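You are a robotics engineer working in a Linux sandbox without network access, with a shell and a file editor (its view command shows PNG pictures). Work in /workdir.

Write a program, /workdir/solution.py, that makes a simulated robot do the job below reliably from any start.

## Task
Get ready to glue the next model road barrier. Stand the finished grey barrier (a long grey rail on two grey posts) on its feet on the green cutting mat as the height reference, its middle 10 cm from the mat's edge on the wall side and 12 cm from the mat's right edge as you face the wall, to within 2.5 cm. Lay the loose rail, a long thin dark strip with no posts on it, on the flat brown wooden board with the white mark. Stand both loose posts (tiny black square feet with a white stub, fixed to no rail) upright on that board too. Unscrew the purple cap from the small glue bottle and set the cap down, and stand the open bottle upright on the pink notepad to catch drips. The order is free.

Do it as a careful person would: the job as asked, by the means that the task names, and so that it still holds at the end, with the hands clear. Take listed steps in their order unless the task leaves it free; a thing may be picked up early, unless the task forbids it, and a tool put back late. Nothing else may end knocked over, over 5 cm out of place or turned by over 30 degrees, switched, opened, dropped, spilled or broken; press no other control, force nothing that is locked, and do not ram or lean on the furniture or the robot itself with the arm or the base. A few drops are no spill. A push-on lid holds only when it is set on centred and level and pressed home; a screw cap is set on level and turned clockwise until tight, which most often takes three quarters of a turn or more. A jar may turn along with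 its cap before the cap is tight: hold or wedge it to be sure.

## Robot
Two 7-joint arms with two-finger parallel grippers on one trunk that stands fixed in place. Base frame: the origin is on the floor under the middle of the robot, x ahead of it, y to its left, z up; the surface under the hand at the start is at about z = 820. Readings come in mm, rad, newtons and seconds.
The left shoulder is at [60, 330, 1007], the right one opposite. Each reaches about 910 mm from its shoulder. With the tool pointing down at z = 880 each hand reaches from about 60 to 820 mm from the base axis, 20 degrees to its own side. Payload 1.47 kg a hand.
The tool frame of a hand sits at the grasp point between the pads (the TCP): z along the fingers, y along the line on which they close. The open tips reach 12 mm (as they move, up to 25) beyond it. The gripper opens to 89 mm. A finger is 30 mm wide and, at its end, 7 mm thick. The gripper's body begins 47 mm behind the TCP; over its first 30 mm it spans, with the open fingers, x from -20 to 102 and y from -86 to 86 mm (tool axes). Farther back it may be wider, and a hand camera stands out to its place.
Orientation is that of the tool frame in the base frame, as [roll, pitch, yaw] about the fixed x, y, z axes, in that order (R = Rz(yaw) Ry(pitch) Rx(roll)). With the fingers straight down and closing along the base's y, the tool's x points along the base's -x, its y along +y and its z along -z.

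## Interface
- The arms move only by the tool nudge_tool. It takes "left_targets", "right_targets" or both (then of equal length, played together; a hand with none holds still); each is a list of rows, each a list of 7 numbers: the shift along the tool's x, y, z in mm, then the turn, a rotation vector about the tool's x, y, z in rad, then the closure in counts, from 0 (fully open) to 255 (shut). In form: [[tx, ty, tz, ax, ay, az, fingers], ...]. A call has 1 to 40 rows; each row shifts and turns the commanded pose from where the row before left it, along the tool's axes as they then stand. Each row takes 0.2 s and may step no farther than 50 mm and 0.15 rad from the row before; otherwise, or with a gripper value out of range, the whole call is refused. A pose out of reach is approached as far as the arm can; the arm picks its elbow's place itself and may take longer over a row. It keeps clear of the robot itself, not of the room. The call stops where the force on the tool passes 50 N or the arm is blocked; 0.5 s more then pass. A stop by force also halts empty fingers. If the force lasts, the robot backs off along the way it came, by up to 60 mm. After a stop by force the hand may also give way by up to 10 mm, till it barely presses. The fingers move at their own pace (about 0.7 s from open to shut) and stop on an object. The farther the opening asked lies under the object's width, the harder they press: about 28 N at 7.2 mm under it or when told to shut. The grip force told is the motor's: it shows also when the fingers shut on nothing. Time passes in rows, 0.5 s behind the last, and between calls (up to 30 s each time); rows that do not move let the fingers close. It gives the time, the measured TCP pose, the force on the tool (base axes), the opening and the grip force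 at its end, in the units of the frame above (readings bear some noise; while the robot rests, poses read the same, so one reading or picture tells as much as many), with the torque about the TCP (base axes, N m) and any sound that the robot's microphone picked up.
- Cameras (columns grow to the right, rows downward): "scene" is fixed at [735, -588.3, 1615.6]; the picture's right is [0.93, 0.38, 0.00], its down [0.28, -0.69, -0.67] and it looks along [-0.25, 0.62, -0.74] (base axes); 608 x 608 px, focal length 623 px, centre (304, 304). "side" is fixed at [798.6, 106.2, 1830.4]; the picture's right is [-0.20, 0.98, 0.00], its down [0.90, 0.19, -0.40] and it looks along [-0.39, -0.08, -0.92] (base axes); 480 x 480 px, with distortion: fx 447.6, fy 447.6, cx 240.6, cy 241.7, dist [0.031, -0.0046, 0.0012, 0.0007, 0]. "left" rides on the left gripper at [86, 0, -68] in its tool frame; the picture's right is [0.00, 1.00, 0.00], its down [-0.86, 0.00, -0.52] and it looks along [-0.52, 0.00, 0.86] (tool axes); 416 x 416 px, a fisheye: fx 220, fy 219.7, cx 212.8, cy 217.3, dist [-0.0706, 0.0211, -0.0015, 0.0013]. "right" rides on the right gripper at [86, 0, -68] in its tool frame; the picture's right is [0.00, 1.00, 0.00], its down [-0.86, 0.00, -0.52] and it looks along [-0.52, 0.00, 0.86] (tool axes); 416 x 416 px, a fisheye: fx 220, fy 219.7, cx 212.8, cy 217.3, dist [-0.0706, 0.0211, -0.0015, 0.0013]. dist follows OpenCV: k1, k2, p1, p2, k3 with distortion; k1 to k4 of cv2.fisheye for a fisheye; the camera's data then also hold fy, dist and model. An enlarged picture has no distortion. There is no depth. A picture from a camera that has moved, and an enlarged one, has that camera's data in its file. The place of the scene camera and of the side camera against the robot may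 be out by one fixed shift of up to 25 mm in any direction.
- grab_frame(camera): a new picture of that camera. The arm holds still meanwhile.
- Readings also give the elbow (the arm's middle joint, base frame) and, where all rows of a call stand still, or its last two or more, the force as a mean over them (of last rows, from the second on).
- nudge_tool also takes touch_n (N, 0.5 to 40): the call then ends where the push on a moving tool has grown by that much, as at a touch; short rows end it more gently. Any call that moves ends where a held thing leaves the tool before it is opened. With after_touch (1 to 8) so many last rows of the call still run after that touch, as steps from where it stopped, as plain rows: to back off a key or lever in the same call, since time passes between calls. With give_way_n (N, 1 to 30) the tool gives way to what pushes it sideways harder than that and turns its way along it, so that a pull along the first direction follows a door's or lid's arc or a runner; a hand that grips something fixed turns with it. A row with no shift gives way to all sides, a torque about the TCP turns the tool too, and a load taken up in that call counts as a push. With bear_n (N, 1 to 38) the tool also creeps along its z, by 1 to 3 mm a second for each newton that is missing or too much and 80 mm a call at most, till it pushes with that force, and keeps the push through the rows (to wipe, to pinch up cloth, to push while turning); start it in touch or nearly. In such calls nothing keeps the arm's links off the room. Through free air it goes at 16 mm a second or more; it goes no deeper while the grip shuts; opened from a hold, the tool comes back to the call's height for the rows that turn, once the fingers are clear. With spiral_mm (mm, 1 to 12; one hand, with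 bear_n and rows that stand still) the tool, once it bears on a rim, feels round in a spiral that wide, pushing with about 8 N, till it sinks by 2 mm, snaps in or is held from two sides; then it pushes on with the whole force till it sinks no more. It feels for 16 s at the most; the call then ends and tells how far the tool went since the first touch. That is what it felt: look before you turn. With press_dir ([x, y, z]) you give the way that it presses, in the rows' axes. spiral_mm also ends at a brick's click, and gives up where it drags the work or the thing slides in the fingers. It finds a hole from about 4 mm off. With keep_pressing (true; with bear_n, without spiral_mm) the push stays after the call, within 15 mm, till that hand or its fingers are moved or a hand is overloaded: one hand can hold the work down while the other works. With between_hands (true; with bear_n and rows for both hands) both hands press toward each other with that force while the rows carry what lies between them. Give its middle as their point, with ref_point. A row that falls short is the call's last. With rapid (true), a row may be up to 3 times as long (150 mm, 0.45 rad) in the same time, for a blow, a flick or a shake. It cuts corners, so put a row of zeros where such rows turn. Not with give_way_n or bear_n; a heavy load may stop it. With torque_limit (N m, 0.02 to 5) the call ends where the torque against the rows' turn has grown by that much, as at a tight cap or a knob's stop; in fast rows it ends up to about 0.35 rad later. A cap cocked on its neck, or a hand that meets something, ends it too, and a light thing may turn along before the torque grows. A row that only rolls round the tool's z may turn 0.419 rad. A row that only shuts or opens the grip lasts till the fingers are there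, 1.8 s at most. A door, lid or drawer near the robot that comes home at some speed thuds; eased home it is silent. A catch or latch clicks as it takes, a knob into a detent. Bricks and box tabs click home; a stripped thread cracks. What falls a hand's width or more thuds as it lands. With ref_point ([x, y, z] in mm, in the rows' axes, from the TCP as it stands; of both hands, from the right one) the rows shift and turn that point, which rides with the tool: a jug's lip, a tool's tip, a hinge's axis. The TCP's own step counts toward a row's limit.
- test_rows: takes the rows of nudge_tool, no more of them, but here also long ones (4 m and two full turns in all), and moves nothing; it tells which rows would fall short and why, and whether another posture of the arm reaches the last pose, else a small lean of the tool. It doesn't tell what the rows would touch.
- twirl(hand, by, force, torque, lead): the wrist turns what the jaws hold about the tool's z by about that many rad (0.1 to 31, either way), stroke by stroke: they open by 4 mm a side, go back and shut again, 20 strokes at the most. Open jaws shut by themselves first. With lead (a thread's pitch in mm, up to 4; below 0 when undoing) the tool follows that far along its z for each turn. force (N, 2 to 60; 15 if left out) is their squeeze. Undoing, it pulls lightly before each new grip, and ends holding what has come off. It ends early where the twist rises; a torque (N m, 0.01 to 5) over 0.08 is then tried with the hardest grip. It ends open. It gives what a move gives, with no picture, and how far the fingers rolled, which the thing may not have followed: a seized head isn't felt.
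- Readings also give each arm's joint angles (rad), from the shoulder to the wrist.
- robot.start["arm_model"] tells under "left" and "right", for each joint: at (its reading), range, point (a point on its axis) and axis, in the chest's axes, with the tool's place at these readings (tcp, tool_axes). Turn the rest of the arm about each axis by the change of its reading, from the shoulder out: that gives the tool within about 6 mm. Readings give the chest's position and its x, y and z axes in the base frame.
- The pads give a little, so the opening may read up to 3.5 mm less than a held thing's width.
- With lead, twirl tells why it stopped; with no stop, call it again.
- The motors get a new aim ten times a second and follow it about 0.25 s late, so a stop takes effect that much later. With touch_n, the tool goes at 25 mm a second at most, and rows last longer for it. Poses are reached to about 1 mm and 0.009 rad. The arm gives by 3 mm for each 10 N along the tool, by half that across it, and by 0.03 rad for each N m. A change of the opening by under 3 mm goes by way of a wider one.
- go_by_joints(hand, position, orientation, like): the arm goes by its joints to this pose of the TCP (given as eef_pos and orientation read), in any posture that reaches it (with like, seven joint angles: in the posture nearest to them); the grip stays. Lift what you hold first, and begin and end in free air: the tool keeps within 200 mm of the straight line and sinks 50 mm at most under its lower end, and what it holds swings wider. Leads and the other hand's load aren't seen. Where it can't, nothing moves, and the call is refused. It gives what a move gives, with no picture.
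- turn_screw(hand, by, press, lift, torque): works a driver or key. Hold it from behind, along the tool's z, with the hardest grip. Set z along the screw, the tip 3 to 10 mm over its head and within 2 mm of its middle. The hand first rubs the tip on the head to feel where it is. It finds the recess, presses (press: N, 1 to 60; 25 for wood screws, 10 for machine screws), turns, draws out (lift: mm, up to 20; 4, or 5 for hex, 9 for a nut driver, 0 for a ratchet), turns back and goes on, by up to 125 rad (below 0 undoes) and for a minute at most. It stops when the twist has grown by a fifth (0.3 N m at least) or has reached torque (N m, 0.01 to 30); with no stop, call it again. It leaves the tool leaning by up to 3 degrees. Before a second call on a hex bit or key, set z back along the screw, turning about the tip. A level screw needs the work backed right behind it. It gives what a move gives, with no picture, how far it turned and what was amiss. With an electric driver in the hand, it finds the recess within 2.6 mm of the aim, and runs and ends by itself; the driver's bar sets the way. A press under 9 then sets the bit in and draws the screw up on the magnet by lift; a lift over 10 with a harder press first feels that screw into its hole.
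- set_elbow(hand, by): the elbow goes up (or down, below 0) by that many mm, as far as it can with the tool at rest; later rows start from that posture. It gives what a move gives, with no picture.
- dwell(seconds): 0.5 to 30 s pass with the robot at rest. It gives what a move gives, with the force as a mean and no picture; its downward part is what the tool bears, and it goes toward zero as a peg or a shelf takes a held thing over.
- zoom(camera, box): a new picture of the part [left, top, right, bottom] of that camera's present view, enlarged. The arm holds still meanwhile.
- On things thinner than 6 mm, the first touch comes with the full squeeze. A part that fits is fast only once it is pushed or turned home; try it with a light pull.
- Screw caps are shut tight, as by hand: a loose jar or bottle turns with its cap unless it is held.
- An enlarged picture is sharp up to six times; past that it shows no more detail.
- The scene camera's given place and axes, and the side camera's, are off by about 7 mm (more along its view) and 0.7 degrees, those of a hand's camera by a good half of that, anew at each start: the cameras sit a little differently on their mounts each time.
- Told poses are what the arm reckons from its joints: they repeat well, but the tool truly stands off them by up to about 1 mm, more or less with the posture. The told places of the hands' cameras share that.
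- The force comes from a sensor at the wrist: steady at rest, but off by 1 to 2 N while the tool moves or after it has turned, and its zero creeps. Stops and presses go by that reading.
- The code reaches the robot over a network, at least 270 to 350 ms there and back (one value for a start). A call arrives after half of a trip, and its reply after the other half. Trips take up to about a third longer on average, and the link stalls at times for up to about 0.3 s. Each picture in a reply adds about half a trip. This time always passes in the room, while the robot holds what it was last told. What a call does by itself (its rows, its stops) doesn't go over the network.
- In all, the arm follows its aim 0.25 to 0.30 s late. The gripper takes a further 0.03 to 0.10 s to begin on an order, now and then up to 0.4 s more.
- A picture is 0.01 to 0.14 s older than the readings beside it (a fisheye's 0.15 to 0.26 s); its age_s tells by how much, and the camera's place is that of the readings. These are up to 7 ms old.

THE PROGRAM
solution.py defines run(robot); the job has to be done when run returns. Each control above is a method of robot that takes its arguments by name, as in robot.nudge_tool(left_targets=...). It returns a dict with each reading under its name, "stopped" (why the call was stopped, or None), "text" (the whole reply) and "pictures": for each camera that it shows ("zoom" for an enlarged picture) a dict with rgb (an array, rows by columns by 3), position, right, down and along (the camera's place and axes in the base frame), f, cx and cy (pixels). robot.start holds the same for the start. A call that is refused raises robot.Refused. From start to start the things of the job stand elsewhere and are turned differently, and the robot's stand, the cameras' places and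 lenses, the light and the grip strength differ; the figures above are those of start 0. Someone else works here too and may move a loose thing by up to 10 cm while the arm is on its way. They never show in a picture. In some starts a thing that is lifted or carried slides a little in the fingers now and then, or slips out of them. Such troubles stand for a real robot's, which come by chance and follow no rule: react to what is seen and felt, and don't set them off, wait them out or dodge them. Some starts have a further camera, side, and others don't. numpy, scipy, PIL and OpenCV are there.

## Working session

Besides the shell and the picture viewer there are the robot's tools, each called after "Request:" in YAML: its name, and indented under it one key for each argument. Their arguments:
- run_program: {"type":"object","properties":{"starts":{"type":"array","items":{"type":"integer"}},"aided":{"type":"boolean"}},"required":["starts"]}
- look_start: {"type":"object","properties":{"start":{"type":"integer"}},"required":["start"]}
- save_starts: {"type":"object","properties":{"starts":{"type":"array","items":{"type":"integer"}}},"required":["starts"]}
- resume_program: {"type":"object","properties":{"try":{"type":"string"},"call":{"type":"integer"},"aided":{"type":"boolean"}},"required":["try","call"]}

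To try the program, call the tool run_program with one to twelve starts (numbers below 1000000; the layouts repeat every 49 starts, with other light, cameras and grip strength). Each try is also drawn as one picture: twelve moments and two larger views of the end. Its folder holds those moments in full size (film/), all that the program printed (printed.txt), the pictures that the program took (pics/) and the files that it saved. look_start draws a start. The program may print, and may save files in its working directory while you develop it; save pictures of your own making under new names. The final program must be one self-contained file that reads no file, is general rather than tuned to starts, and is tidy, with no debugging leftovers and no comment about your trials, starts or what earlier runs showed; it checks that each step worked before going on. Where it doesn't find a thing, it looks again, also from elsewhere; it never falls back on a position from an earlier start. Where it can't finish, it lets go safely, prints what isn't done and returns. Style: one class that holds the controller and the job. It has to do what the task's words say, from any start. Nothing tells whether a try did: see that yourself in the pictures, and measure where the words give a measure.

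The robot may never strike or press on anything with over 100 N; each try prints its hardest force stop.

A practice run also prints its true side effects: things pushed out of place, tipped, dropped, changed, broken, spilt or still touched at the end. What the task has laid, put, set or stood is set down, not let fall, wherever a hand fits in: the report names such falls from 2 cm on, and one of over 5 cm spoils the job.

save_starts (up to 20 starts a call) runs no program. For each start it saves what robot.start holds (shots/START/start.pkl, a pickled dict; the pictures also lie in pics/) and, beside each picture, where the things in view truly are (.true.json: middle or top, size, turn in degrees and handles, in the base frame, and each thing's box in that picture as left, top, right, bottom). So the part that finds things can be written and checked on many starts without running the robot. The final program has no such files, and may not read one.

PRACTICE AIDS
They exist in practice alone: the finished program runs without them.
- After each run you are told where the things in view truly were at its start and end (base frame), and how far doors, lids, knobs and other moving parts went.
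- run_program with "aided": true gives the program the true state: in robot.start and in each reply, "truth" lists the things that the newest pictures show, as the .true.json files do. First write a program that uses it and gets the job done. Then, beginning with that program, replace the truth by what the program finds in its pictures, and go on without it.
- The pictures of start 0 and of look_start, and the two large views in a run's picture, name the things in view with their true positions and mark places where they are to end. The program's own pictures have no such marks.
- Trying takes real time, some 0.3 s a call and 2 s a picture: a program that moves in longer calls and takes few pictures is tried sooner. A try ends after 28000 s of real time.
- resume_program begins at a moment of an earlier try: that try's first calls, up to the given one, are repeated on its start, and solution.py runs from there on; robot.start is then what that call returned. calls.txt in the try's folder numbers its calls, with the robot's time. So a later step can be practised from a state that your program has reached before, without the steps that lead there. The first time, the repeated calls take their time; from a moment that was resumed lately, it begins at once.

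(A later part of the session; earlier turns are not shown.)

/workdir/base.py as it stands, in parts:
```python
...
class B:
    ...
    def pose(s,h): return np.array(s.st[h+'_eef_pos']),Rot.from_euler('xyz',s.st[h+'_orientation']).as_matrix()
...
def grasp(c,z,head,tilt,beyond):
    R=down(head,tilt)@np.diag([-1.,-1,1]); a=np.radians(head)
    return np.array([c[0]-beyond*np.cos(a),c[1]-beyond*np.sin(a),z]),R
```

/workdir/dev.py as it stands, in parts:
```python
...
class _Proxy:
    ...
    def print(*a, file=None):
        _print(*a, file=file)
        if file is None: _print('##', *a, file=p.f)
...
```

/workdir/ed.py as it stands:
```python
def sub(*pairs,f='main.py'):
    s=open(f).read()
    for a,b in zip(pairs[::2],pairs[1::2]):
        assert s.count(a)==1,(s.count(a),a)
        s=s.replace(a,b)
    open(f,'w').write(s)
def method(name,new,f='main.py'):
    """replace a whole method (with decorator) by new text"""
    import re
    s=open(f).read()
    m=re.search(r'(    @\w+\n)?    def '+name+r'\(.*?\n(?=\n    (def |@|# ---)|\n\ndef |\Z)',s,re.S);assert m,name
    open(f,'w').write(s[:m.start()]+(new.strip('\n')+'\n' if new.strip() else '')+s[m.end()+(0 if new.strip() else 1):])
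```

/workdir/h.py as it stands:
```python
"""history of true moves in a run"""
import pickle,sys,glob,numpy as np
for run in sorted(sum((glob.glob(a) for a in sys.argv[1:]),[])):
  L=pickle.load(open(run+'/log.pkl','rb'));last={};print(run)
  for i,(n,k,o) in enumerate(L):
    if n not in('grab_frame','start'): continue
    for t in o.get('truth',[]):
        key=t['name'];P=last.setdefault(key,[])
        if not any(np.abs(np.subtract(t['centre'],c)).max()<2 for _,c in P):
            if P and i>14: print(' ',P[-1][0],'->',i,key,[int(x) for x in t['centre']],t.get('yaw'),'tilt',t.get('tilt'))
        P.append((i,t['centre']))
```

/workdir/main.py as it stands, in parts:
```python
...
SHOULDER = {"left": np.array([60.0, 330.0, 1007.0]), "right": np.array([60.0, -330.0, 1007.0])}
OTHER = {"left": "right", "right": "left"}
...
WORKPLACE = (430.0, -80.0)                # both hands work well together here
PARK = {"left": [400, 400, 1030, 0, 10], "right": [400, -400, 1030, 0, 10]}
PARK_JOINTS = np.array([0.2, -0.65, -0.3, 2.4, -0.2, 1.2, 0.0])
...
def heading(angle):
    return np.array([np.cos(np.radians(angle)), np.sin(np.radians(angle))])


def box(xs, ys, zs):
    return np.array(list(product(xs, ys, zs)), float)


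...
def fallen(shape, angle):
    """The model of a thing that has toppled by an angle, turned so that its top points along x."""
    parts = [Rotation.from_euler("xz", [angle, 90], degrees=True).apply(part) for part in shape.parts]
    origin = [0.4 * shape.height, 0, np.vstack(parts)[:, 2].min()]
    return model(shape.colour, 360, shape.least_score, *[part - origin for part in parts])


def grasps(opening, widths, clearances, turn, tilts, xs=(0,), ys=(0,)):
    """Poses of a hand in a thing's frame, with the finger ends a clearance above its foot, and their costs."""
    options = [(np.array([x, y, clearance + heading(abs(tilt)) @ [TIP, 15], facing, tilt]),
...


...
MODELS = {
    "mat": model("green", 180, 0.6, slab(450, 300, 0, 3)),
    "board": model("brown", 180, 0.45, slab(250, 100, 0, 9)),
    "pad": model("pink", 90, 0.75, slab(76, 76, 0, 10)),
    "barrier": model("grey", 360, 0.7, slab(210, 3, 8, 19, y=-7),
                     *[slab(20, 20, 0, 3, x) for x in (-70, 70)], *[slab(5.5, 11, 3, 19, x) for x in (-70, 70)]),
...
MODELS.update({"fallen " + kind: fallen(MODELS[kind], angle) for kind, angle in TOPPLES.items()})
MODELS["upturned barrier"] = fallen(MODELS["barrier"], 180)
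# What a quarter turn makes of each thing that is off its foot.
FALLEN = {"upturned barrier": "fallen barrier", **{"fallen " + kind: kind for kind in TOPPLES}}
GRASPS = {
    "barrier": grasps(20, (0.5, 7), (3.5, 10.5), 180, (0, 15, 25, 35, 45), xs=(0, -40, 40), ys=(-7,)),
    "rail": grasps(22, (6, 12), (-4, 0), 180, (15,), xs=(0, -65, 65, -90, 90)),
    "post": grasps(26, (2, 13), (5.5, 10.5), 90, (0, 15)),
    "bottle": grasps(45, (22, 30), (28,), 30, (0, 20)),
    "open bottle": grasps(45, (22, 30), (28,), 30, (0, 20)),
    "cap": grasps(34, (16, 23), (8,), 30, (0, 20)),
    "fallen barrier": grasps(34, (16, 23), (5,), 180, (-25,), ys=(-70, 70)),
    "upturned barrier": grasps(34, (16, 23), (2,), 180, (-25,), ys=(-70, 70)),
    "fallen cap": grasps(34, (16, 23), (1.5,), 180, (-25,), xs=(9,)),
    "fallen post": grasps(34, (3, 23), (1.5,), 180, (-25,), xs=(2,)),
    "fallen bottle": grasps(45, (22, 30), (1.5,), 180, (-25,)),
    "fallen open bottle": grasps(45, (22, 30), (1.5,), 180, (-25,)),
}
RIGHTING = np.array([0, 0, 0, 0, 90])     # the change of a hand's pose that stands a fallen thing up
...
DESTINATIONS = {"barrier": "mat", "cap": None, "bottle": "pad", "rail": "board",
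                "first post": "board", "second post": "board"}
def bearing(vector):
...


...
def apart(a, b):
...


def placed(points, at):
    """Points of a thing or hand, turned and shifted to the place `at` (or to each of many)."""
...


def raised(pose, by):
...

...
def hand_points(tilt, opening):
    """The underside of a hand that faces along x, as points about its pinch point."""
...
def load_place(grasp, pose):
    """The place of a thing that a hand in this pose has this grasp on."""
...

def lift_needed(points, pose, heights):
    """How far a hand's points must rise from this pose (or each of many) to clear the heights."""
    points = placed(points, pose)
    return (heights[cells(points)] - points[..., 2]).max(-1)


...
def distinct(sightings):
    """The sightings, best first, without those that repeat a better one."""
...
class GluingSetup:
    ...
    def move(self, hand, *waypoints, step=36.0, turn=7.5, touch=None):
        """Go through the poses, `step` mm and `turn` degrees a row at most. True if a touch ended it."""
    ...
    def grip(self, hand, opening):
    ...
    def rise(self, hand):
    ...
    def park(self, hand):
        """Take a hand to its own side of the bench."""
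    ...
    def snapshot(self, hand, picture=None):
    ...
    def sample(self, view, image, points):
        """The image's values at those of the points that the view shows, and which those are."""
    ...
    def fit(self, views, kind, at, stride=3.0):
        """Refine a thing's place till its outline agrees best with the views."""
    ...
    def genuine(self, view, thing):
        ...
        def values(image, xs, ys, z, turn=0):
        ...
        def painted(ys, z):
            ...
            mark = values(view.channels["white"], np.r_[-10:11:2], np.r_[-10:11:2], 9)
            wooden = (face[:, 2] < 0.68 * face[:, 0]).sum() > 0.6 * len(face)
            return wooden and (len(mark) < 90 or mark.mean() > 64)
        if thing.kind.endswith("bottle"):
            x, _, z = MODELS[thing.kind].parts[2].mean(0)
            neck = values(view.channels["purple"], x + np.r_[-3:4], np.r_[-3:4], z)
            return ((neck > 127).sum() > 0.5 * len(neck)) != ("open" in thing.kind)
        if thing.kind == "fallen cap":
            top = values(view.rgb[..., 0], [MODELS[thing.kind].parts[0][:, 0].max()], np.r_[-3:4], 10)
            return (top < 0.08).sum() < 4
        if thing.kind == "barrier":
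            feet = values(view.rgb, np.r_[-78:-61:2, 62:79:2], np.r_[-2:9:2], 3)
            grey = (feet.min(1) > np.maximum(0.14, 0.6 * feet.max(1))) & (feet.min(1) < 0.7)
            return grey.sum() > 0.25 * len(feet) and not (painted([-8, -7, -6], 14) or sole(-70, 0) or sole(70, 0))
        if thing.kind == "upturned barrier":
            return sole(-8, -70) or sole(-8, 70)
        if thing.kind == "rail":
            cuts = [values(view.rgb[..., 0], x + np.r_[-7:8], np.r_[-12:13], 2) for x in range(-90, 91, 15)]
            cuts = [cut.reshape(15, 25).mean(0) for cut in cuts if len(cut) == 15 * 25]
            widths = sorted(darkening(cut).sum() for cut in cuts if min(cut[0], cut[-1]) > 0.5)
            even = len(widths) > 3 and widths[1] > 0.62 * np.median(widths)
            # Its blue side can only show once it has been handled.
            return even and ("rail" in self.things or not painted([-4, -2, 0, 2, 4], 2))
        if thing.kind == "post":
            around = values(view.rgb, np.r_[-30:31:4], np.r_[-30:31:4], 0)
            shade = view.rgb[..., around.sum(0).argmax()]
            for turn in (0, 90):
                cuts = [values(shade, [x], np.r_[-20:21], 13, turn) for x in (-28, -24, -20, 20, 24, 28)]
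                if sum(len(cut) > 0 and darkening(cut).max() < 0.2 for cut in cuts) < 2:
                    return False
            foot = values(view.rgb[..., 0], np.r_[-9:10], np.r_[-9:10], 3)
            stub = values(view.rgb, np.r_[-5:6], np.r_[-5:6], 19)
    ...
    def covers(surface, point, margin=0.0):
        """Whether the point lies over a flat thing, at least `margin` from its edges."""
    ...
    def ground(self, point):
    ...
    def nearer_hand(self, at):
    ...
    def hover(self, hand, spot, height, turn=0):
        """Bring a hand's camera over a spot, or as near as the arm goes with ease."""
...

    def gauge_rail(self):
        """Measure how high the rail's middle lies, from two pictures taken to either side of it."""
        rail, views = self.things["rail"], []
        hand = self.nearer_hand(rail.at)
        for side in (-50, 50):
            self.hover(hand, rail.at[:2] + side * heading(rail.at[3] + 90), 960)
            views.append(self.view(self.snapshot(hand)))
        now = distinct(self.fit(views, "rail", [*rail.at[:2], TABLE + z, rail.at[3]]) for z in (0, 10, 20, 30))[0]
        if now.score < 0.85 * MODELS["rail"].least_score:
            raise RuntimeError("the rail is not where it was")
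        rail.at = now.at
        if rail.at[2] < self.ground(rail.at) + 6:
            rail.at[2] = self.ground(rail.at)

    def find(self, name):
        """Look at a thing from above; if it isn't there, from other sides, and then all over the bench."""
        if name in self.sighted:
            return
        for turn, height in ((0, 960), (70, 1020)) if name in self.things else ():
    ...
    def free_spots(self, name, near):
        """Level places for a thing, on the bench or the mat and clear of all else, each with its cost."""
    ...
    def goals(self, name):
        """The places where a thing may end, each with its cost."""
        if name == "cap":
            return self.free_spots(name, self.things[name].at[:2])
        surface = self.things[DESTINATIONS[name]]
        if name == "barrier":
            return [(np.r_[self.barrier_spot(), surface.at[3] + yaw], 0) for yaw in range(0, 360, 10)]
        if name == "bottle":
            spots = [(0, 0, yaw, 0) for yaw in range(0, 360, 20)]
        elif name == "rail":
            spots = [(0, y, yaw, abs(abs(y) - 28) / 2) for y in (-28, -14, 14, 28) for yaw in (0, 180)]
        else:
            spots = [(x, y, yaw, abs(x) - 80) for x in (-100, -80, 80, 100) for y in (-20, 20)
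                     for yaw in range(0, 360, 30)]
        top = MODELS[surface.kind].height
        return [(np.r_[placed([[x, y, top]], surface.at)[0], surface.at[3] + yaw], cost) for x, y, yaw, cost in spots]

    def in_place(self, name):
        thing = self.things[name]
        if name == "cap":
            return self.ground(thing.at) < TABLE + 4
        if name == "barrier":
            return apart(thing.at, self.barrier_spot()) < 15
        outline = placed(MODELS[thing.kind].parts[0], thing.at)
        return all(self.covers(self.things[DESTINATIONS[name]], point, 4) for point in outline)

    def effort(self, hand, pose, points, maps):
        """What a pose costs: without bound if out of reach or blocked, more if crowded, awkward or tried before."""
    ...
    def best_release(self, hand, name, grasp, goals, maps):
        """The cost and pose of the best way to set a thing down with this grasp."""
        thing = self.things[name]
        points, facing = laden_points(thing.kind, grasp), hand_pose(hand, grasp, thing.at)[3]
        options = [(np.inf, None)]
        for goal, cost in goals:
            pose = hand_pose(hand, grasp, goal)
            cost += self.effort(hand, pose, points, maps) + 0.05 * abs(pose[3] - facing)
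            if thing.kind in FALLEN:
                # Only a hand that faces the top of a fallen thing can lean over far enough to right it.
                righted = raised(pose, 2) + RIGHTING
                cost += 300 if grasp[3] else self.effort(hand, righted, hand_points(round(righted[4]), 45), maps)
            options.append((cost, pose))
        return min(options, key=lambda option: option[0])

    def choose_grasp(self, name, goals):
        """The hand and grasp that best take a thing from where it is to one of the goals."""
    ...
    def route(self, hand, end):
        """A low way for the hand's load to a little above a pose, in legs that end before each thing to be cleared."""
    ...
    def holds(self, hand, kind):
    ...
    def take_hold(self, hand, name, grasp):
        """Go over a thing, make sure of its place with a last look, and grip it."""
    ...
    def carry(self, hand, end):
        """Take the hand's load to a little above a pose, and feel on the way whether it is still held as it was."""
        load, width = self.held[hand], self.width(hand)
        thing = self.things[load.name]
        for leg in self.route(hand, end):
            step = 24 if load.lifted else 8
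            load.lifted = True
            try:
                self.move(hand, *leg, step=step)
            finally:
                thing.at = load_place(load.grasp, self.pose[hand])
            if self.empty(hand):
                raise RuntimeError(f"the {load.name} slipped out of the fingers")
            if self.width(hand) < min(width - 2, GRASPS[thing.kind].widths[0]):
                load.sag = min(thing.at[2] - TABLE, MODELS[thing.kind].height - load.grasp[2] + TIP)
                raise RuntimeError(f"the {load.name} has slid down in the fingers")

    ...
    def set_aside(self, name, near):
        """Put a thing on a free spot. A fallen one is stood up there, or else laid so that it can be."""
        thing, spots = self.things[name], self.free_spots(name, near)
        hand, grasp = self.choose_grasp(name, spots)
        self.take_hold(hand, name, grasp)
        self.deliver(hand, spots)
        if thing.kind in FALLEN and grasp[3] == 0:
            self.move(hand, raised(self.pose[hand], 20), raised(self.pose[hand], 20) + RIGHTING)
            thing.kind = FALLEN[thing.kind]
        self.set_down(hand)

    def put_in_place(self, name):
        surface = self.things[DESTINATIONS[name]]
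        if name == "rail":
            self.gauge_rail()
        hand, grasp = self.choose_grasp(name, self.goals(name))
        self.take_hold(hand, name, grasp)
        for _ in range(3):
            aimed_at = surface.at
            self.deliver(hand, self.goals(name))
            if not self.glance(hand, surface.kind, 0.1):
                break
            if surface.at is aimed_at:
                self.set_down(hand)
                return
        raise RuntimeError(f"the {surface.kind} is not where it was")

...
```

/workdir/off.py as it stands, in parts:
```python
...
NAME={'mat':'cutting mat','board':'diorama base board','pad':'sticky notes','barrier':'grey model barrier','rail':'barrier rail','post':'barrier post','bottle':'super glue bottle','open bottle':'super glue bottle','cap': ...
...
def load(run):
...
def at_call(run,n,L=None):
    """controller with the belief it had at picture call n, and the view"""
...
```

View /workdir/my/a.png

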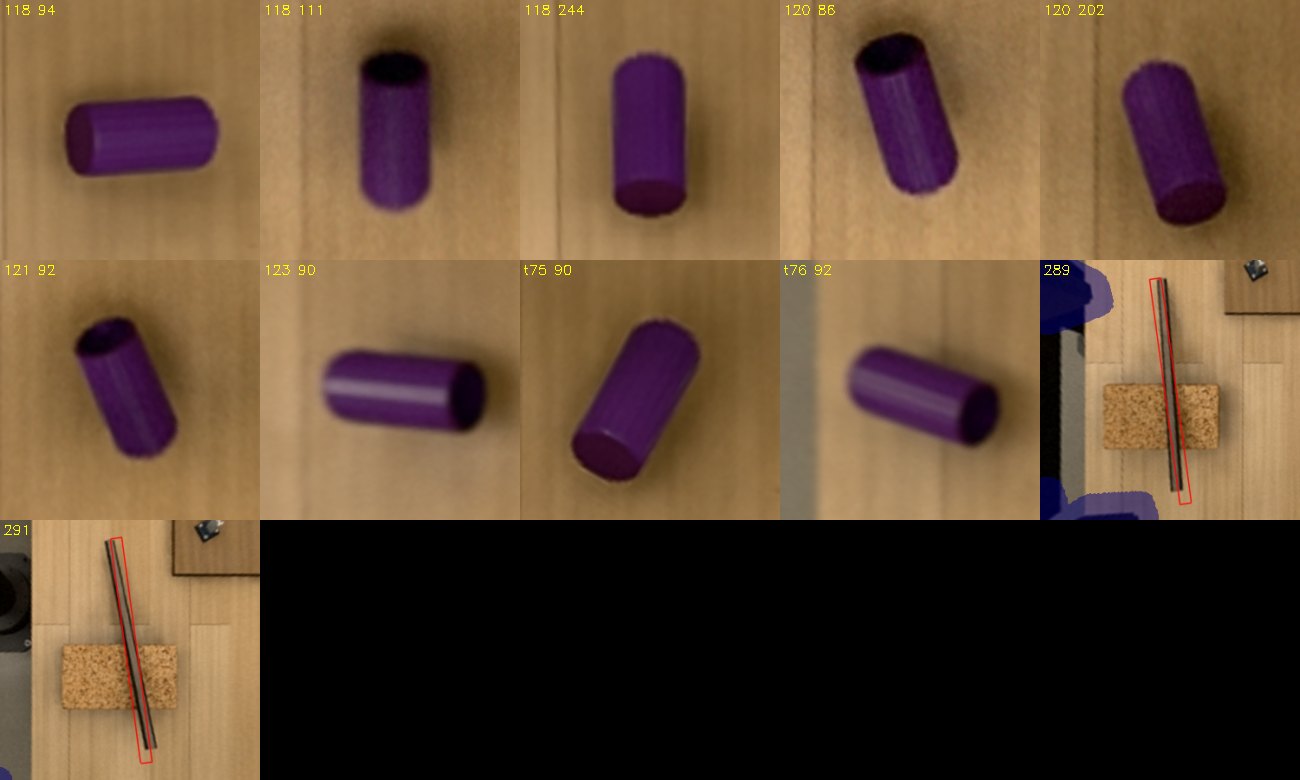

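```bash
cd /workdir && python3 - <<'E'
from ed import *
method('gauge_rail','''
    def gauge_rail(self):
        """Measure how high the rail's middle lies: where the lines of sight from either side of it cross."""
        rail, places, slants = self.things["rail"], [], []
        hand, across = self.nearer_hand(rail.at), heading(rail.at[3] + 90)
        for side in (-50, 50):
            self.hover(hand, rail.at[:2] + side * across, 960)
            view = self.view(self.snapshot(hand))
            seen = distinct(self.fit([view], "rail", rail.at + [*(by * across), 0, 0]) for by in (-6, 0, 6))[0]
            if seen.score < 0.8 * MODELS["rail"].least_score:
                raise RuntimeError("the rail is not where it was")
            places.append(seen.at)
            slants.append(np.r_[seen.at[:3] - view.eye, 0] / (seen.at[2] - view.eye[2]))
        higher = (places[1] - places[0])[:2] @ across / ((slants[0] - slants[1])[:2] @ across)
        rail.at = np.mean(places, 0) + np.clip(higher, -40, 40) * np.mean(slants, 0)
        if rail.at[2] < self.ground(rail.at) + 6:
            rail.at[2] = self.ground(rail.at)
''')
sub('''            top = values(view.rgb[..., 0], [MODELS[thing.kind].parts[0][:, 0].max()], np.r_[-3:4], 10)
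            return (top < 0.08).sum() < 4''','''            top = values(view.rgb, [MODELS[thing.kind].parts[0][:, 0].max()], np.r_[-3:4], 13)
            return (top[:, :2].max(1) < 0.15).sum() < 4''',
'''(5,), 180, (-25,), ys''','''(5,), 180, (-25, 10), ys''',
'''(2,), 180, (-25,), ys''','''(2,), 180, (-25, 10), ys''',
'''180, (-25,), xs=(9,))''','''180, (-25, 10), xs=(9,))''',
'''180, (-25,), xs=(2,))''','''180, (-25, 10), xs=(2,))''',
'''    "fallen bottle": grasps(45, (22, 30), (1.5,), 180, (-25,)),
    "fallen open bottle": grasps(45, (22, 30), (1.5,), 180, (-25,)),''','''    "fallen bottle": grasps(45, (22, 30), (1.5, 8), 180, (-25, 10)),
    "fallen open bottle": grasps(45, (22, 30), (1.5, 8), 180, (-25, 10)),''',
'''            if thing.kind in FALLEN:
                # Only a hand that faces the top of a fallen thing can lean over far enough to right it.
                righted = raised(pose, 2) + RIGHTING
                cost += 300 if grasp[3] else self.effort(hand, righted, hand_points(round(righted[4]), 45), maps)
''','''            if can_right(grasp):
                righted = raised(pose, 2) + RIGHTING
                cost += self.effort(hand, righted, hand_points(round(righted[4]), 45), maps)
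            elif thing.kind in FALLEN:
                cost += 300
''',
'''        if thing.kind in FALLEN and grasp[3] == 0:''','''        if can_right(grasp):''',
'''def lift_needed(''','''def can_right(grasp):
    """Only a hand that faces the top of a fallen thing, its fingers leaning back, can lean on till that stands."""
    return grasp[3] == 0 and grasp[4] < 0


def lift_needed(''',
'''            spots = [(x, y, yaw, abs(x) - 80) for x in (-100, -80, 80, 100) for y in (-20, 20)''',
'''            spots = [(x, y, yaw, abs(x) - 80 + 20 * (y > 0)) for x in (-100, -80, 80, 100) for y in (-20, 20)''')
E
cat > u2.py <<'E'
from off import *
for run in sorted(sum((glob.glob(a) for a in sys.argv[1:]),[])):
    L=pickle.load(open(run+'/log.pkl','rb'));N=[n for n,(nm,k,o) in enumerate(L) if nm=='grab_frame' and 'gauge_rail' in o['where'][0]];seen=set();out=[]
    for a,b in zip(N[::2],N[1::2]):
        j,v=at_call(run,a,L);_,v2=at_call(run,b,L);T=[x for x in j.truth if x['name']=='barrier rail'][0]
        if tuple(T['centre']) in seen: continue
        seen.add(tuple(T['centre']));V=[v,v2];j.hover=lambda *a:0;j.snapshot=lambda h:0;j.view=lambda s:V.pop(0);r=j.things['rail']
        old=M.distinct(j.fit([v,v2],'rail',[*r.at[:2],820+z,r.at[3]]) for z in(0,10,20,30))[0];c=np.array(T['centre'])-[0,0,1.5]
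        try: j.gauge_rail();out.append(f"t{T['tilt']} {old.at[2]-c[2]:.1f} {r.at[:3]-c}")
        except RuntimeError: out.append(f"t{T['tilt']} FAIL")
    print(run[5:],*out,sep=' | ')
E
timeout 500 python3 u2.py 'runs/01[89]_*' 'runs/02[23]_*'
python3 - <<'E'
from off import *
run='runs/023_start121';L=pickle.load(open(run+'/log.pkl','rb'));n=max(i for i,x in enumerate(L) if x[0]=='grab_frame');j,v=at_call(run,n,L);t=j.things['bottle'];print(t)
t0=time.time();print(j.choose_grasp('bottle',j.free_spots('bottle',t.at[:2])),time.time()-t0)
E
```

```text
018_start20 | t0 -1.5 [-1.6  1.8 -0.8]
018_start21 | t0 -1.3 [-0.3 -0.5 -0.8]
018_start22 | t0 -2.1 [ 1.  -1.1 -1.7]
018_start23 | t0 -4.4 [-1.1 -0.3 -4.1]
018_start24 | t0 -2.8 [ 1.4 -1.1 -2.3]
018_start25 | t0 -2.7 [-0.7  1.  -2.6]
018_start26 | t0 -2.5 [-0.5  0.2 -2. ]
018_start27 | t0 -4.4 [ 1.1  1.2 -4.5]
019_start17 | t0 -3.4 [-0.  -0.6 -3. ]
019_start24 | t0 -3.3 [ 1.4 -1.2 -3. ]
019_start5 | t0 -3.6 [ 0.1  0.4 -3.5]
019_start56 | t0 -2.3 [ 1.6 -1.2 -2. ]
019_start67 | t0 -1.1 [ 1.8  0.7 -0.4]
019_start9 | t0 -1.0 [ 0.6  0.5 -0.7]
022_start69 | t0 -3.9 [ 0.9 -0.  -3.8] | t10 -1.9 [ 0.1  7.9 -2.2] | t10 -1.2 [ 0.4  8.  -2.1]
022_start70 | t0 -0.8 [ 0.6 -2.2  0. ] | t0 -0.6 [-0.1 -1.9 -0.5]
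022_start71 | t0 -4.1 [-1.6  1.8 -3.6] | t10 -6.0 [-1.6  8.7 -1.5] | t10 -5.9 [-1.5  9.9 -1.1]
022_start72 | t0 -2.6 [ 0.8 -1.3 -2.3] | t10 -2.2 [ 0.3  9.6 -0.1] | t10 -2.8 [ 0.7  6.3 -2.8]
022_start73 | t0 -3.8 [ 0.9  0.6 -3.6] | t180 -1.2 [ 0.8  1.5 -0.5]
022_start74 | t0 -1.8 [-0.6  1.3 -1.3] | t9 3.3 [-0.7  3.4 -1. ]
023_start118 | t0 -3.0 [ 0.1 -0.8 -1.6] | t0 -2.7 [-0.2  0.8 -0.5]
023_start120 | t0 -1.8 [ 0.3  1.9 -1. ] | t15 -13.3 [ 2.5 16.7  2.8]
023_start121 | t0 -3.6 [-1.5  1.2 -3.1] | t0 -3.9 [-1.6  1.2 -0.5] | t0 -2.9 [-2.2  1.8 -0.5]
023_start123 | t0 -4.5 [-0.3 -0.2 -3.5] | t170 -4.9 [-0.4  7.4 -0.4] | t180 0.2 [-1.  -0.  -0.5]
023_start75 | t0 -2.0 [-0.3  0.8 -1.4] | t180 0.1 [ 0.4  1.3 -0.5] | t180 0.3 [-0.3  0.6 -0.5]
023_start76 | t0 -2.4 [ 0.8 -1.2 -2.1] | t171 0.4 [0.5 6.  1.3]
namespace(kind='fallen open bottle', at=array([ 608.8, -367.3,  820. ,  284.7]), score=np.float64(0.7977546586165248), share=np.float64(1.0))
('right', array([  0. ,   0. ,  24.3,   0. , -25. ])) 0.47060704231262207
```

```bash
cd /workdir && cp main.py my/main_v8.py && (cat main.py; echo "DROPS={'bottle':1,'cap':1,'rail':1};MODE='any'"; cat drop.py dev.py) > solution.py; awk 'length>120{print FILENAME": "FNR": "length}' main.py
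```

```text
main.py: 652: 122
main.py: 854: 121
main.py: 1112: 122
```

Request:
run_program:
  starts: [169,170,172,125]
  aided: true

```text
start 169: the program ran to its end; ended at 480 s after 223 calls; force stops 0; side effects: super glue/cap tipped; picture: runs/024_start169/film.png
truly, at the start (base frame, mm): grey model barrier middle [377.0, -290.0, 829.0], turned -90.0 degrees; cutting mat middle [715.0, 0.0, 821.0], turned -90.0 degrees; barrier rail middle [380.0, 280.0, 852.0], turned -90.0 degrees; diorama base board middle [490.0, 50.0, 824.0], turned -90.0 degrees; super glue bottle middle [480.0, -160.0, 862.0], turned -90.0 degrees; sticky notes middle [461.0, -515.0, 825.0], turned 45.0 degrees; barrier post middle [352.0, 31.0, 829.0], turned -24.0 degrees; barrier post middle [342.0, -38.0, 829.0], turned -23.0 degrees; super glue cap middle [480.0, -160.0, 892.0], turned -90.0 degrees; sanding block middle [380.0, 280.0, 835.0], turned 0.0 degrees
truly, at the end (base frame, mm): grey model barrier middle [766.0, -109.0, 832.0], turned -120.0 degrees; cutting mat middle [715.0, 0.0, 821.0], turned -90.0 degrees; barrier rail middle [465.0, 49.0, 831.0], turned -89.0 degrees; diorama base board middle [490.0, 50.0, 824.0], turned -90.0 degrees; super glue bottle middle [465.0, -517.0, 872.0], turned -96.0 degrees; sticky notes middle [461.0, -515.0, 825.0], turned 45.0 degrees; barrier post middle [510.0, 130.0, 838.0], turned -29.0 degrees; barrier post middle [512.0, -29.0, 838.0], turned -29.0 degrees; sanding block middle [380.0, 280.0, 835.0], turned 0.0 degrees; rusty model barrier middle [600.0, 460.0, 829.0], turned -90.0 degrees; pigment dish middle [600.0, -290.0, 826.0], turned -90.0 degrees; scouring sponge middle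 [630.0, -480.0, 836.0]; primer can middle [630.0, -585.0, 891.0], turned -90.0 degrees; black pigment brush middle [680.0, -395.0, 825.0], turned 0.0 degrees; red paint brush middle [680.0, -360.0, 825.0], turned 0.0 degrees; super glue cap middle [388.0, -97.0, 836.0], turned 91.0 degrees
truly, parts that move: primer spray button slides from 0 (shut) to 3 (open) mm: -0 at the start, -0 to -0 on the way, -0 at the end; height gauge head slides from 0 (shut) to 95 (open) mm: 60 at the start, 60 to 60 on the way, 60 at the end
Trouble: test drop cap
Trouble: test drop bottle
Trouble: test drop rail
Everything is in its place.

start 170: the program ran to its end; ended at 494 s after 234 calls; force stops 0; side effects: none; picture: runs/024_start170/film.png
truly, at the start (base frame, mm): grey model barrier middle [422.0, -259.0, 829.0], turned -90.0 degrees; cutting mat middle [765.0, 0.0, 821.0], turned -90.0 degrees; barrier rail middle [430.0, 280.0, 852.0], turned -90.0 degrees; diorama base board middle [553.0, 68.0, 824.0], turned 90.0 degrees; super glue bottle middle [530.0, -160.0, 862.0], turned -90.0 degrees; sticky notes middle [544.0, -451.0, 825.0], turned -12.0 degrees; barrier post middle [395.0, 53.0, 829.0], turned -60.0 degrees; barrier post middle [360.0, -53.0, 829.0], turned -58.0 degrees; super glue cap middle [530.0, -160.0, 892.0], turned -90.0 degrees; sanding block middle [430.0, 280.0, 835.0], turned 0.0 degrees; glued barrier rail middle [740.0, 59.0, 836.0], turned -106.0 degrees; glued barrier post middle [730.0, -9.0, 832.0], turned -100.0 degrees; pigment dish middle [650.0, -290.0, 826.0], turned -90.0 degrees; glued barrier post middle [766.0, 125.0, 832.0], turned -106.0 degrees; pencil middle [740.0, 265.0, 824.0], turned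 2.0 degrees
truly, at the end (base frame, mm): grey model barrier middle [817.0, -104.0, 832.0], turned -140.0 degrees; cutting mat middle [765.0, 0.0, 821.0], turned -90.0 degrees; barrier rail middle [520.0, 66.0, 831.0], turned -88.0 degrees; diorama base board middle [551.0, 69.0, 824.0], turned 91.0 degrees; super glue bottle middle [545.0, -451.0, 872.0], turned -101.0 degrees; sticky notes middle [544.0, -451.0, 825.0], turned -12.0 degrees; barrier post middle [569.0, 147.0, 838.0], turned -59.0 degrees; barrier post middle [573.0, -9.0, 838.0], turned -58.0 degrees; sanding block middle [430.0, 280.0, 835.0], turned 0.0 degrees; rusty model barrier middle [650.0, 460.0, 829.0], turned -90.0 degrees; primer spray button middle [680.0, -585.0, 972.0], slid to -0.0 (shut 0.0, open 3.0); pigment dish middle [650.0, -290.0, 826.0], turned -90.0 degrees; super glue cap middle [461.0, -113.0, 836.0], turned -168.0 degrees; scouring sponge middle [680.0, -480.0, 836.0]; primer can middle [680.0, -585.0, 891.0], turned -90.0 degrees; black pigment brush middle [730.0, -395.0, 825.0], turned 0.0 degrees
truly, parts that move: primer spray button slides from 0 (shut) to 3 (open) mm: -0 at the start, -0 to -0 on the way, -0 at the end; height gauge head slides from 0 (shut) to 95 (open) mm: 60 at the start, 60 to 60 on the way, 60 at the end
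Trouble: test topple cap
Trouble: test drop bottle
Trouble: test drop rail
Everything is in its place.

start 172: the program ran to its end; ended at 636 s after 299 calls; force stops 0; side effects: rail tipped; picture: runs/024_start172/film.png
truly, at the start (base frame, mm): grey model barrier middle [324.0, -88.0, 829.0], turned -90.0 degrees; cutting mat middle [715.0, -50.0, 821.0], turned -90.0 degrees; barrier rail middle [380.0, 230.0, 852.0], turned -90.0 degrees; diorama base board middle [490.0, 0.0, 824.0], turned -90.0 degrees; super glue bottle middle [480.0, -210.0, 862.0], turned -90.0 degrees; sticky notes middle [430.0, -398.0, 825.0], turned 170.0 degrees; barrier post middle [353.0, 54.0, 829.0], turned -139.0 degrees; barrier post middle [377.0, -38.0, 829.0], turned 62.0 degrees; super glue cap middle [480.0, -210.0, 892.0], turned -90.0 degrees; sanding block middle [380.0, 230.0, 835.0], turned 0.0 degrees; pigment dish middle [600.0, -340.0, 826.0], turned -90.0 degrees; brown paint dish middle [690.0, -340.0, 826.0], turned -90.0 degrees; glued barrier rail middle [690.0, 9.0, 836.0], turned -106.0 degrees; glued barrier post middle [680.0, -59.0, 832.0], turned -100.0 degrees; red paint brush middle [680.0, -410.0, 825.0], turned 0.0 degrees
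truly, at the end (base frame, mm): grey model barrier middle [764.0, -157.0, 832.0], turned -110.0 degrees; cutting mat middle [715.0, -50.0, 821.0], turned -90.0 degrees; barrier rail middle [434.0, 115.0, 822.0], turned -95.0 degrees; diorama base board middle [490.0, 0.0, 824.0], turned -90.0 degrees; super glue bottle middle [431.0, -398.0, 872.0], turned -109.0 degrees; sticky notes middle [437.0, -398.0, 825.0], turned 168.0 degrees; barrier post middle [513.0, -81.0, 838.0], turned -150.0 degrees; barrier post middle [511.0, 78.0, 838.0], turned 61.0 degrees; sanding block middle [380.0, 230.0, 835.0], turned 0.0 degrees; rusty model barrier middle [600.0, 410.0, 829.0], turned -90.0 degrees; pigment dish middle [600.0, -340.0, 826.0], turned -90.0 degrees; super glue cap middle [461.0, -150.0, 836.0], turned -97.0 degrees; scouring sponge middle [630.0, -530.0, 836.0]; primer spray button middle [630.0, -635.0, 972.0], slid to -0.0 (shut 0.0, open 3.0); primer can middle [630.0, -635.0, 891.0], turned -90.0 degrees; red paint brush middle [680.0, -410.0, 825.0], turned 0.0 degrees
truly, parts that move: primer spray button slides from 0 (shut) to 3 (open) mm: -0 at the start, -0 to -0 on the way, -0 at the end; height gauge head slides from 0 (shut) to 95 (open) mm: 60 at the start, 60 to 60 on the way, 60 at the end
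Trouble: test drop cap
Trouble: test drop bottle
Trouble: the bottle has slid down in the fingers
Trouble: test drop rail
Trouble: no hand can take the rail to its place
Trouble: no hand can take the rail to its place
Trouble: no hand can take the rail to its place
Trouble: no hand can take the rail to its place
Trouble: no hand can take the rail to its place
Trouble: no hand can take the rail to its place
Trouble: no hand can take the rail to its place
Not seen in its place: rail

start 125: the program ran to its end; ended at 505 s after 238 calls; force stops 0; side effects: none; picture: runs/024_start125/film.png
truly, at the start (base frame, mm): grey model barrier middle [406.0, -228.0, 829.0], turned -90.0 degrees; cutting mat middle [765.0, 0.0, 821.0], turned -90.0 degrees; barrier rail middle [430.0, 280.0, 852.0], turned -90.0 degrees; diorama base board middle [505.0, 6.0, 824.0], turned -87.0 degrees; super glue bottle middle [530.0, -160.0, 862.0], turned -90.0 degrees; sticky notes middle [462.0, -484.0, 825.0], turned -83.0 degrees; barrier post middle [399.0, 57.0, 829.0], turned -91.0 degrees; barrier post middle [590.0, 3.0, 829.0], turned 27.0 degrees; sanding block middle [430.0, 280.0, 835.0], turned 0.0 degrees; super glue cap middle [530.0, -160.0, 892.0], turned -90.0 degrees
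truly, at the end (base frame, mm): grey model barrier middle [818.0, -106.0, 832.0], turned -150.0 degrees; cutting mat middle [765.0, 0.0, 821.0], turned -90.0 degrees; barrier rail middle [478.0, -5.0, 831.0], turned -87.0 degrees; diorama base board middle [505.0, 6.0, 824.0], turned -87.0 degrees; super glue bottle middle [463.0, -484.0, 872.0], turned -93.0 degrees; sticky notes middle [462.0, -484.0, 825.0], turned -83.0 degrees; barrier post middle [523.0, 87.0, 838.0], turned -117.0 degrees; barrier post middle [529.0, -73.0, 838.0], turned 33.0 degrees; sanding block middle [430.0, 280.0, 835.0], turned 0.0 degrees; super glue cap middle [449.0, -184.0, 836.0], turned 55.0 degrees; rusty model barrier middle [650.0, 460.0, 829.0], turned -90.0 degrees; primer spray button middle [680.0, -585.0, 972.0], slid to -0.0 (shut 0.0, open 3.0); pigment dish middle [650.0, -290.0, 826.0], turned -90.0 degrees; scouring sponge middle [680.0, -480.0, 836.0]; primer can middle [680.0, -585.0, 891.0], turned -90.0 degrees; black pigment brush middle [730.0, -395.0, 825.0], turned 0.0 degrees
truly, parts that move: primer spray button slides from 0 (shut) to 3 (open) mm: -0 at the start, -0 to -0 on the way, -0 at the end; height gauge head slides from 0 (shut) to 95 (open) mm: 60 at the start, 60 to 60 on the way, 60 at the end
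Trouble: test drop cap
Trouble: the cap is not where it was
Trouble: test drop bottle
Trouble: test drop rail
Everything is in its place.
```

```bash
cd /workdir && python3 h.py 'runs/024_start1[67][29]' | grep -E "^runs|glue cap| barrier rail"; python3 h.py 'runs/023_start75' 'runs/023_start121'  'runs/023_start123'| grep -E "^runs| barrier rail"; python3 w.py 'runs/02[234]_*'
```

```text
runs/024_start169
  45 -> 78 super glue cap [487, -15, 845] 91.0 tilt 180
  80 -> 92 super glue cap [388, -97, 836] 91.0 tilt 180
  141 -> 154 barrier rail [432, 136, 822] -90.0 tilt 0
  162 -> 172 barrier rail [462, 50, 848] -89.0 tilt 4
  172 -> 178 barrier rail [465, 49, 831] -89.0 tilt 0
runs/024_start172
  42 -> 81 super glue cap [461, -150, 836] -97.0 tilt 0
  142 -> 155 barrier rail [434, 115, 822] -95.0 tilt 180
runs/023_start121
  136 -> 148 barrier rail [494, 140, 822] -90.0 tilt 0
  156 -> 177 barrier rail [452, 93, 822] -91.0 tilt 0
  243 -> 255 barrier rail [580, 64, 848] -89.0 tilt 1
  255 -> 261 barrier rail [580, 65, 831] -89.0 tilt 0
runs/023_start123
  168 -> 181 barrier rail [426, 130, 840] -91.0 tilt 170
  189 -> 201 barrier rail [457, -15, 831] -91.0 tilt 180
runs/023_start75
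  133 -> 145 barrier rail [541, 123, 822] -92.0 tilt 180
  153 -> 167 barrier rail [568, 30, 831] -88.0 tilt 180
  260 -> 270 barrier rail [577, -3, 848] -87.0 tilt 179
  270 -> 276 barrier rail [578, -2, 831] -87.0 tilt 180
022_start69 barrR3.3 barrR3.3(-3) capL20.4 bottR26.7 bottR26.4 railL10.5 railL5.1 postL11.1 postL11.7(-9) postL12.0 postL12.0 50 s
022_start70 barrR3.2 barrR19.6>5.6 capL20.0 bottR26.8 railL10.4 railL10.0(+17) postL11.2 postL11.6 postL11.6 postL11.6 barrR19.6(-7) barrR3.2 bottR26.8 106 s
022_start71 barrR3.0 barrR3.0>0.0 capL20.1 railL10.3 postR5.7 postL11.8>11.0 postL11.8 barrR3.0(-3) bottR27.0 bottR26.2 postL11.0 58 s
022_start72 barrR0.0 barrR3.2 capL20.4 bottR26.8 railL10.4 postR5.6 postR6.0 postL11.2 postL11.2 barrR19.6(-6) barrR3.2 64 s
022_start73 barrR3.1 barrR3.1(+2) capL20.5 bottR26.7 bottR26.7 railL10.5 railL10.8(+17) postL5.9 postL5.6 postL5.9 postL11.5 69 s
022_start74 barrR3.1 capL20.4 bottR26.9 bottR26.9(-2) bottR26.9 railL10.3 railL10.3(+11) postR11.5 postL6.0 barrR3.1 77 s
023_start118 barrR3.2 capL20.3 bottR26.7 bottR26.7 railL10.4 railL9.3(+27) postL11.3 postL11.3 77 s
023_start120 barrR3.2 capL19.8 bottR26.9 bottR26.9 railL10.2 postL11.2 postR6.1 64 s
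023_start121 barrR3.1 capL20.5 capL20.5(+58) bottR26.7 railL10.5 railL9.3>5.3(+18) postL11.2 postR5.9 railL9.6(+26) 96 s
023_start123 barrR3.1 capL20.0 bottR26.8 bottR26.8(+5) bottR26.8 railL10.4 railL10.4>0.0 postR11.7 postL6.0 73 s
023_start75 barrR3.2(+2) capL20.2 bottR26.6 railL10.4 railL10.4>0.0 postL11.2 postL5.8 bottR26.6 railL10.4(+18) 78 s
023_start76 barrR3.1 capL20.4 bottR26.9 bottR26.9 railL10.4 railL10.4(+13) postR12.3 postL5.9 79 s
024_start125 barrR3.2 capL20.4 bottR26.7 bottR26.7 railL10.4 railL10.4(+22) postR11.2 postL6.0 69 s
024_start169 barrR3.2 capL19.9 bottR26.8 bottR26.8 railL10.4 railL7.6(+26) postL11.2 postR6.1 79 s
024_start170 barrR3.2 capL20.4 bottR26.8 bottR26.4 railL10.4 railL8.0(+18) postL11.2 postR6.0 79 s
024_start172 barrR3.2(+2) capL20.0 bottR26.8 bottR26.8 bottR26.8>15.6(+17) railL10.4 postL6.0 postR11.2 bottR26.4 91 s
```

```bash
cd /workdir && cat > u3.py <<'E'
from off import *
from multiprocessing import Pool
def one(run):
    L=pickle.load(open(run+'/log.pkl','rb'));out=[]
    for n,(nm,k,o) in enumerate(L):
        if nm!='grab_frame' or 'glance' not in o['where'][0]: continue
        T=[x for x in o['truth'] if x['name']==NAME['rail']];eye=o['pictures'][k['camera']]['position']
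        if not T or M.apart(T[0]['centre'],eye)>.7*(eye[2]-820) or eye[2]<1020: continue
        j,v=at_call(run,n,L);T=T[0]
        f=j.fit([v],'rail',[*T['centre'][:2],T['centre'][2]-2,T['yaw']])
        if f.share<.6 or f.score<.6: continue
        r,g,b=j.sample(v,v.rgb,M.placed(M.box(np.r_[-100:101:2],[-4,-2,0,2,4],[2]),f.at))[0].T
        out.append((T['tilt']>90,round(float((b>1.2*g+.02).mean()),2)))
    return out
if __name__=='__main__':
    R=sum(Pool(2).map(one,sorted(sum((glob.glob(a) for a in sys.argv[1:]),[]))),[])
    a=sorted(r[1] for r in R if not r[0]);b=sorted(r[1] for r in R if r[0]);print(len(a),a[-10:],len(b),b[:10],b[-3:])
E
timeout 570 python3 u3.py 'runs/01[4-9]_*' 'runs/02[0234]_*'; grep -n '"rail"' main.py | cut -c1-140
```

```text
469 [0.0, 0.0, 0.0, 0.0, 0.0, 0.0, 0.0, 0.0, 0.0, 0.0] 80 [0.79, 0.79, 0.8, 0.8, 0.8, 0.81, 0.81, 0.82, 0.82, 0.83] [1.0, 1.0, 1.0]
90:    "rail": model("grey or blue", 180, 0.7, slab(210, 10, 0, 3)),
103:    "rail": grasps(22, (6, 12), (-4, 0), 180, (15,), xs=(0, -65, 65, -90, 90)),
117:DESTINATIONS = {"barrier": "mat", "cap": None, "bottle": "pad", "rail": "board",
503:        if kind == "rail" and len(views) > 1:
539:        props = np.array([0.0, 15.0, 30.0] if kind == "rail" else [0.0])
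583:        if thing.kind == "rail":
589:            return even and ("rail" in self.things or not painted([-4, -2, 0, 2, 4], 2))
717:        rail = self.things.get("rail")
830:        rail, places, slants = self.things["rail"], [], []
835:            seen = distinct(self.fit([view], "rail", rail.at + [*(by * across), 0, 0]) for by in (-6, 0, 6))[0]
836:            if seen.score < 0.8 * MODELS["rail"].least_score:
887:        elif name == "rail":
989:        if self.move(hand, raised(pose, 10 if kind == "rail" else 0), step=5, touch=6):
994:        if kind == "rail" and self.feel_down(hand, pose[2] - (4 if pose[2] < self.ground(pose) + 20 else 0)):
1091:        if name == "rail":
```

```bash
cd /workdir && python3 - <<'E'
from ed import *
sub('''MODELS["upturned barrier"] = fallen(MODELS["barrier"], 180)
''','''MODELS.update({"upturned barrier": fallen(MODELS["barrier"], 180), "upturned rail": MODELS["rail"]})
''',
'''xs=(0, -65, 65, -90, 90)),
''','''xs=(0, -35, 35, -65, 65, -90, 90)),
''',
'''    "open bottle": grasps(45, (22, 30), (28,), 30, (0, 20)),
''','',
'''    "fallen open bottle": grasps(45, (22, 30), (1.5, 8), 180, (-25, 10)),
}
''','''}
GRASPS.update({"open bottle": GRASPS["bottle"], "fallen open bottle": GRASPS["fallen bottle"],
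               "upturned rail": GRASPS["rail"]})
''',
'''        if kind == "rail" and len(views) > 1:''','''        if kind.endswith("rail") and len(views) > 1:''',
'''30.0] if kind == "rail" else''','''30.0] if kind.endswith("rail") else''',
'''        if thing.kind == "rail":
''','''        if thing.kind.endswith("rail"):
''',
'''            # Its blue side can only show once it has been handled.
            return even and ("rail" in self.things or not painted([-4, -2, 0, 2, 4], 2))
''','''            return even and painted([-4, -2, 0, 2, 4], 2) == (thing.kind == "upturned rail")
''',
'''        if self.move(hand, raised(pose, 10 if kind == "rail" else 0), step=5, touch=6):''','''        thin = kind.endswith("rail")
        if self.move(hand, raised(pose, 10 if thin else 0), step=5, touch=6):''',
'''        if kind == "rail" and self.feel_down''','''        if thin and self.feel_down''',
'''        return all(self.covers(self.things[DESTINATIONS[name]], point, 4) for point in outline)''',
'''        surface = self.things[DESTINATIONS[name]]
        return thing.kind != "upturned rail" and all(self.covers(surface, point, 4) for point in outline)''',
'''        thing = self.things[load.name]
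        for leg in self.route(hand, end):''','''        thing = self.things[load.name]
        if abs(self.pose[hand][4] - end[4]) > 5:
            self.move(hand, [*self.pose[hand][:4], end[4]])
        for leg in self.route(hand, end):''',
'''        self.take_hold(hand, name, grasp)
        for _ in range(3):
            aimed_at''','''        self.take_hold(hand, name, grasp)
        if self.things[name].kind == "upturned rail":
            self.turn_rail_over(hand)
            hand = OTHER[hand]
        for _ in range(3):
            aimed_at''',
'''    def put_in_place(self, name):''','''    def turn_rail_over(self, hand):
        """Raise the held rail on end and pass it to the other hand, which will bring it level on its other side."""
        other, load, rail = OTHER[hand], self.held[hand], self.things["rail"]
        along = load.grasp[0] * heading(load.grasp[3])[0]
        grasp = np.array([along + (-60 if along > 0 else 60), 0, 9, 0, load.grasp[4]])
        facing = bearing(SHOULDER[other] - SHOULDER[hand])
        forward = np.r_[heading(facing), 0, 0, 0]
        giving = np.array([*HANDOVER[:2], HANDOVER[2] + along, facing, load.grasp[4]]) + RIGHTING
        taking = np.array([*HANDOVER[:2], HANDOVER[2] + grasp[0], -facing, grasp[4]]) + RIGHTING
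        taking += (load.grasp[2] + grasp[2] - MODELS["rail"].height) * forward
        load.lifted = True
        self.rise(hand)
        self.move(hand, giving - RIGHTING, giving)
        self.opening[other] = 40
        self.move(other, taking + 80 * forward, taking + 30 * forward)
        self.move(other, taking, step=5, touch=6)
        self.grip(other, 0)
        if not self.holds(other, "rail"):
            raise RuntimeError("the rail did not pass from hand to hand")
        self.grip(hand, 40)
        self.held[other] = self.held.pop(hand)
        load.grasp, rail.kind, rail.at = grasp, "rail", load_place(grasp, taking)
        self.move(hand, giving - 80 * forward)
        self.park(hand)

    def put_in_place(self, name):''',
'''PARK = {''','''HANDOVER = (430.0, 0.0, 1040.0)           # where the rail's middle is as it passes from hand to hand
PARK = {''')
E
grep -A7 "test drop rail" runs/024_start172/trace.txt | cut -c1-80
(cat main.py; python3 mkres.py runs/024_start172 155; cat dev.py) > solution.py
```

```text
## Trouble: test drop rail
150 354  set_down<let_go l 3  [442.6, 123.2, 895.2, -90.1, 15.0] F [-0.3, 0.1, -
151 356  rise<park l 3  [441.7, 124.1, 999.0, -90.0, 14.9] F [0.0, 0.3, -0.2] w 
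152 359  park<let_go l 13  [397.6, 400.1, 1028.9, 0.1, 10.2] F [-0.7, 0.1, -0.9]
153  go_by_joints left park<let_go
154 367 rail fly<hover r 13  [442.6, -36.5, 959.3, 37.4, 14.9] F [0.0, -0.6, -0.
155 rail grab_frame right glance<find
156 369 rail rise<park r 2  [442.0, -36.8, 998.9, 37.4, 15.0] F [0.2, -0.3, -0.4
```

Request:
resume_program:
  try: "024_start172"
  call: 153
  aided: true

```text
start 172: the program ran to its end; ended at 693 s after 155 calls; force stops 0; side effects: none; picture: runs/025_start172/film.png
truly, at the start (base frame, mm): grey model barrier middle [324.0, -88.0, 829.0], turned -90.0 degrees; cutting mat middle [715.0, -50.0, 821.0], turned -90.0 degrees; barrier rail middle [380.0, 230.0, 852.0], turned -90.0 degrees; diorama base board middle [490.0, 0.0, 824.0], turned -90.0 degrees; super glue bottle middle [480.0, -210.0, 862.0], turned -90.0 degrees; sticky notes middle [430.0, -398.0, 825.0], turned 170.0 degrees; barrier post middle [353.0, 54.0, 829.0], turned -139.0 degrees; barrier post middle [377.0, -38.0, 829.0], turned 62.0 degrees; super glue cap middle [480.0, -210.0, 892.0], turned -90.0 degrees; sanding block middle [380.0, 230.0, 835.0], turned 0.0 degrees; pigment dish middle [600.0, -340.0, 826.0], turned -90.0 degrees; brown paint dish middle [690.0, -340.0, 826.0], turned -90.0 degrees; glued barrier rail middle [690.0, 9.0, 836.0], turned -106.0 degrees; glued barrier post middle [680.0, -59.0, 832.0], turned -100.0 degrees; red paint brush middle [680.0, -410.0, 825.0], turned 0.0 degrees
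truly, at the end (base frame, mm): grey model barrier middle [764.0, -157.0, 832.0], turned -110.0 degrees; cutting mat middle [715.0, -50.0, 821.0], turned -90.0 degrees; barrier rail middle [461.0, -2.0, 831.0], turned 89.0 degrees; diorama base board middle [490.0, 0.0, 824.0], turned -90.0 degrees; super glue bottle middle [432.0, -398.0, 872.0], turned -108.0 degrees; sticky notes middle [437.0, -398.0, 825.0], turned 168.0 degrees; barrier post middle [511.0, -81.0, 838.0], turned -150.0 degrees; barrier post middle [512.0, 80.0, 838.0], turned 60.0 degrees; sanding block middle [380.0, 230.0, 835.0], turned 0.0 degrees; rusty model barrier middle [600.0, 410.0, 829.0], turned -90.0 degrees; pigment dish middle [600.0, -340.0, 826.0], turned -90.0 degrees; super glue cap middle [461.0, -150.0, 836.0], turned -97.0 degrees; scouring sponge middle [630.0, -530.0, 836.0]; primer spray button middle [630.0, -635.0, 972.0], slid to -0.0 (shut 0.0, open 3.0); primer can middle [630.0, -635.0, 891.0], turned -90.0 degrees; red paint brush middle [680.0, -410.0, 825.0], turned 0.0 degrees
truly, parts that move: primer spray button slides from 0 (shut) to 3 (open) mm: -0 at the start, -0 to -0 on the way, -0 at the end; height gauge head slides from 0 (shut) to 95 (open) mm: 60 at the start, 60 to 60 on the way, 60 at the end
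Trouble: stopped in row 3 (left hand): the arm was blocked (forearm on something outside); the commanded pose is now the measured one
Trouble: stopped in row 2 (right hand): the held thing left the tool; the commanded pose is now the measured one
Everything is in its place.
```

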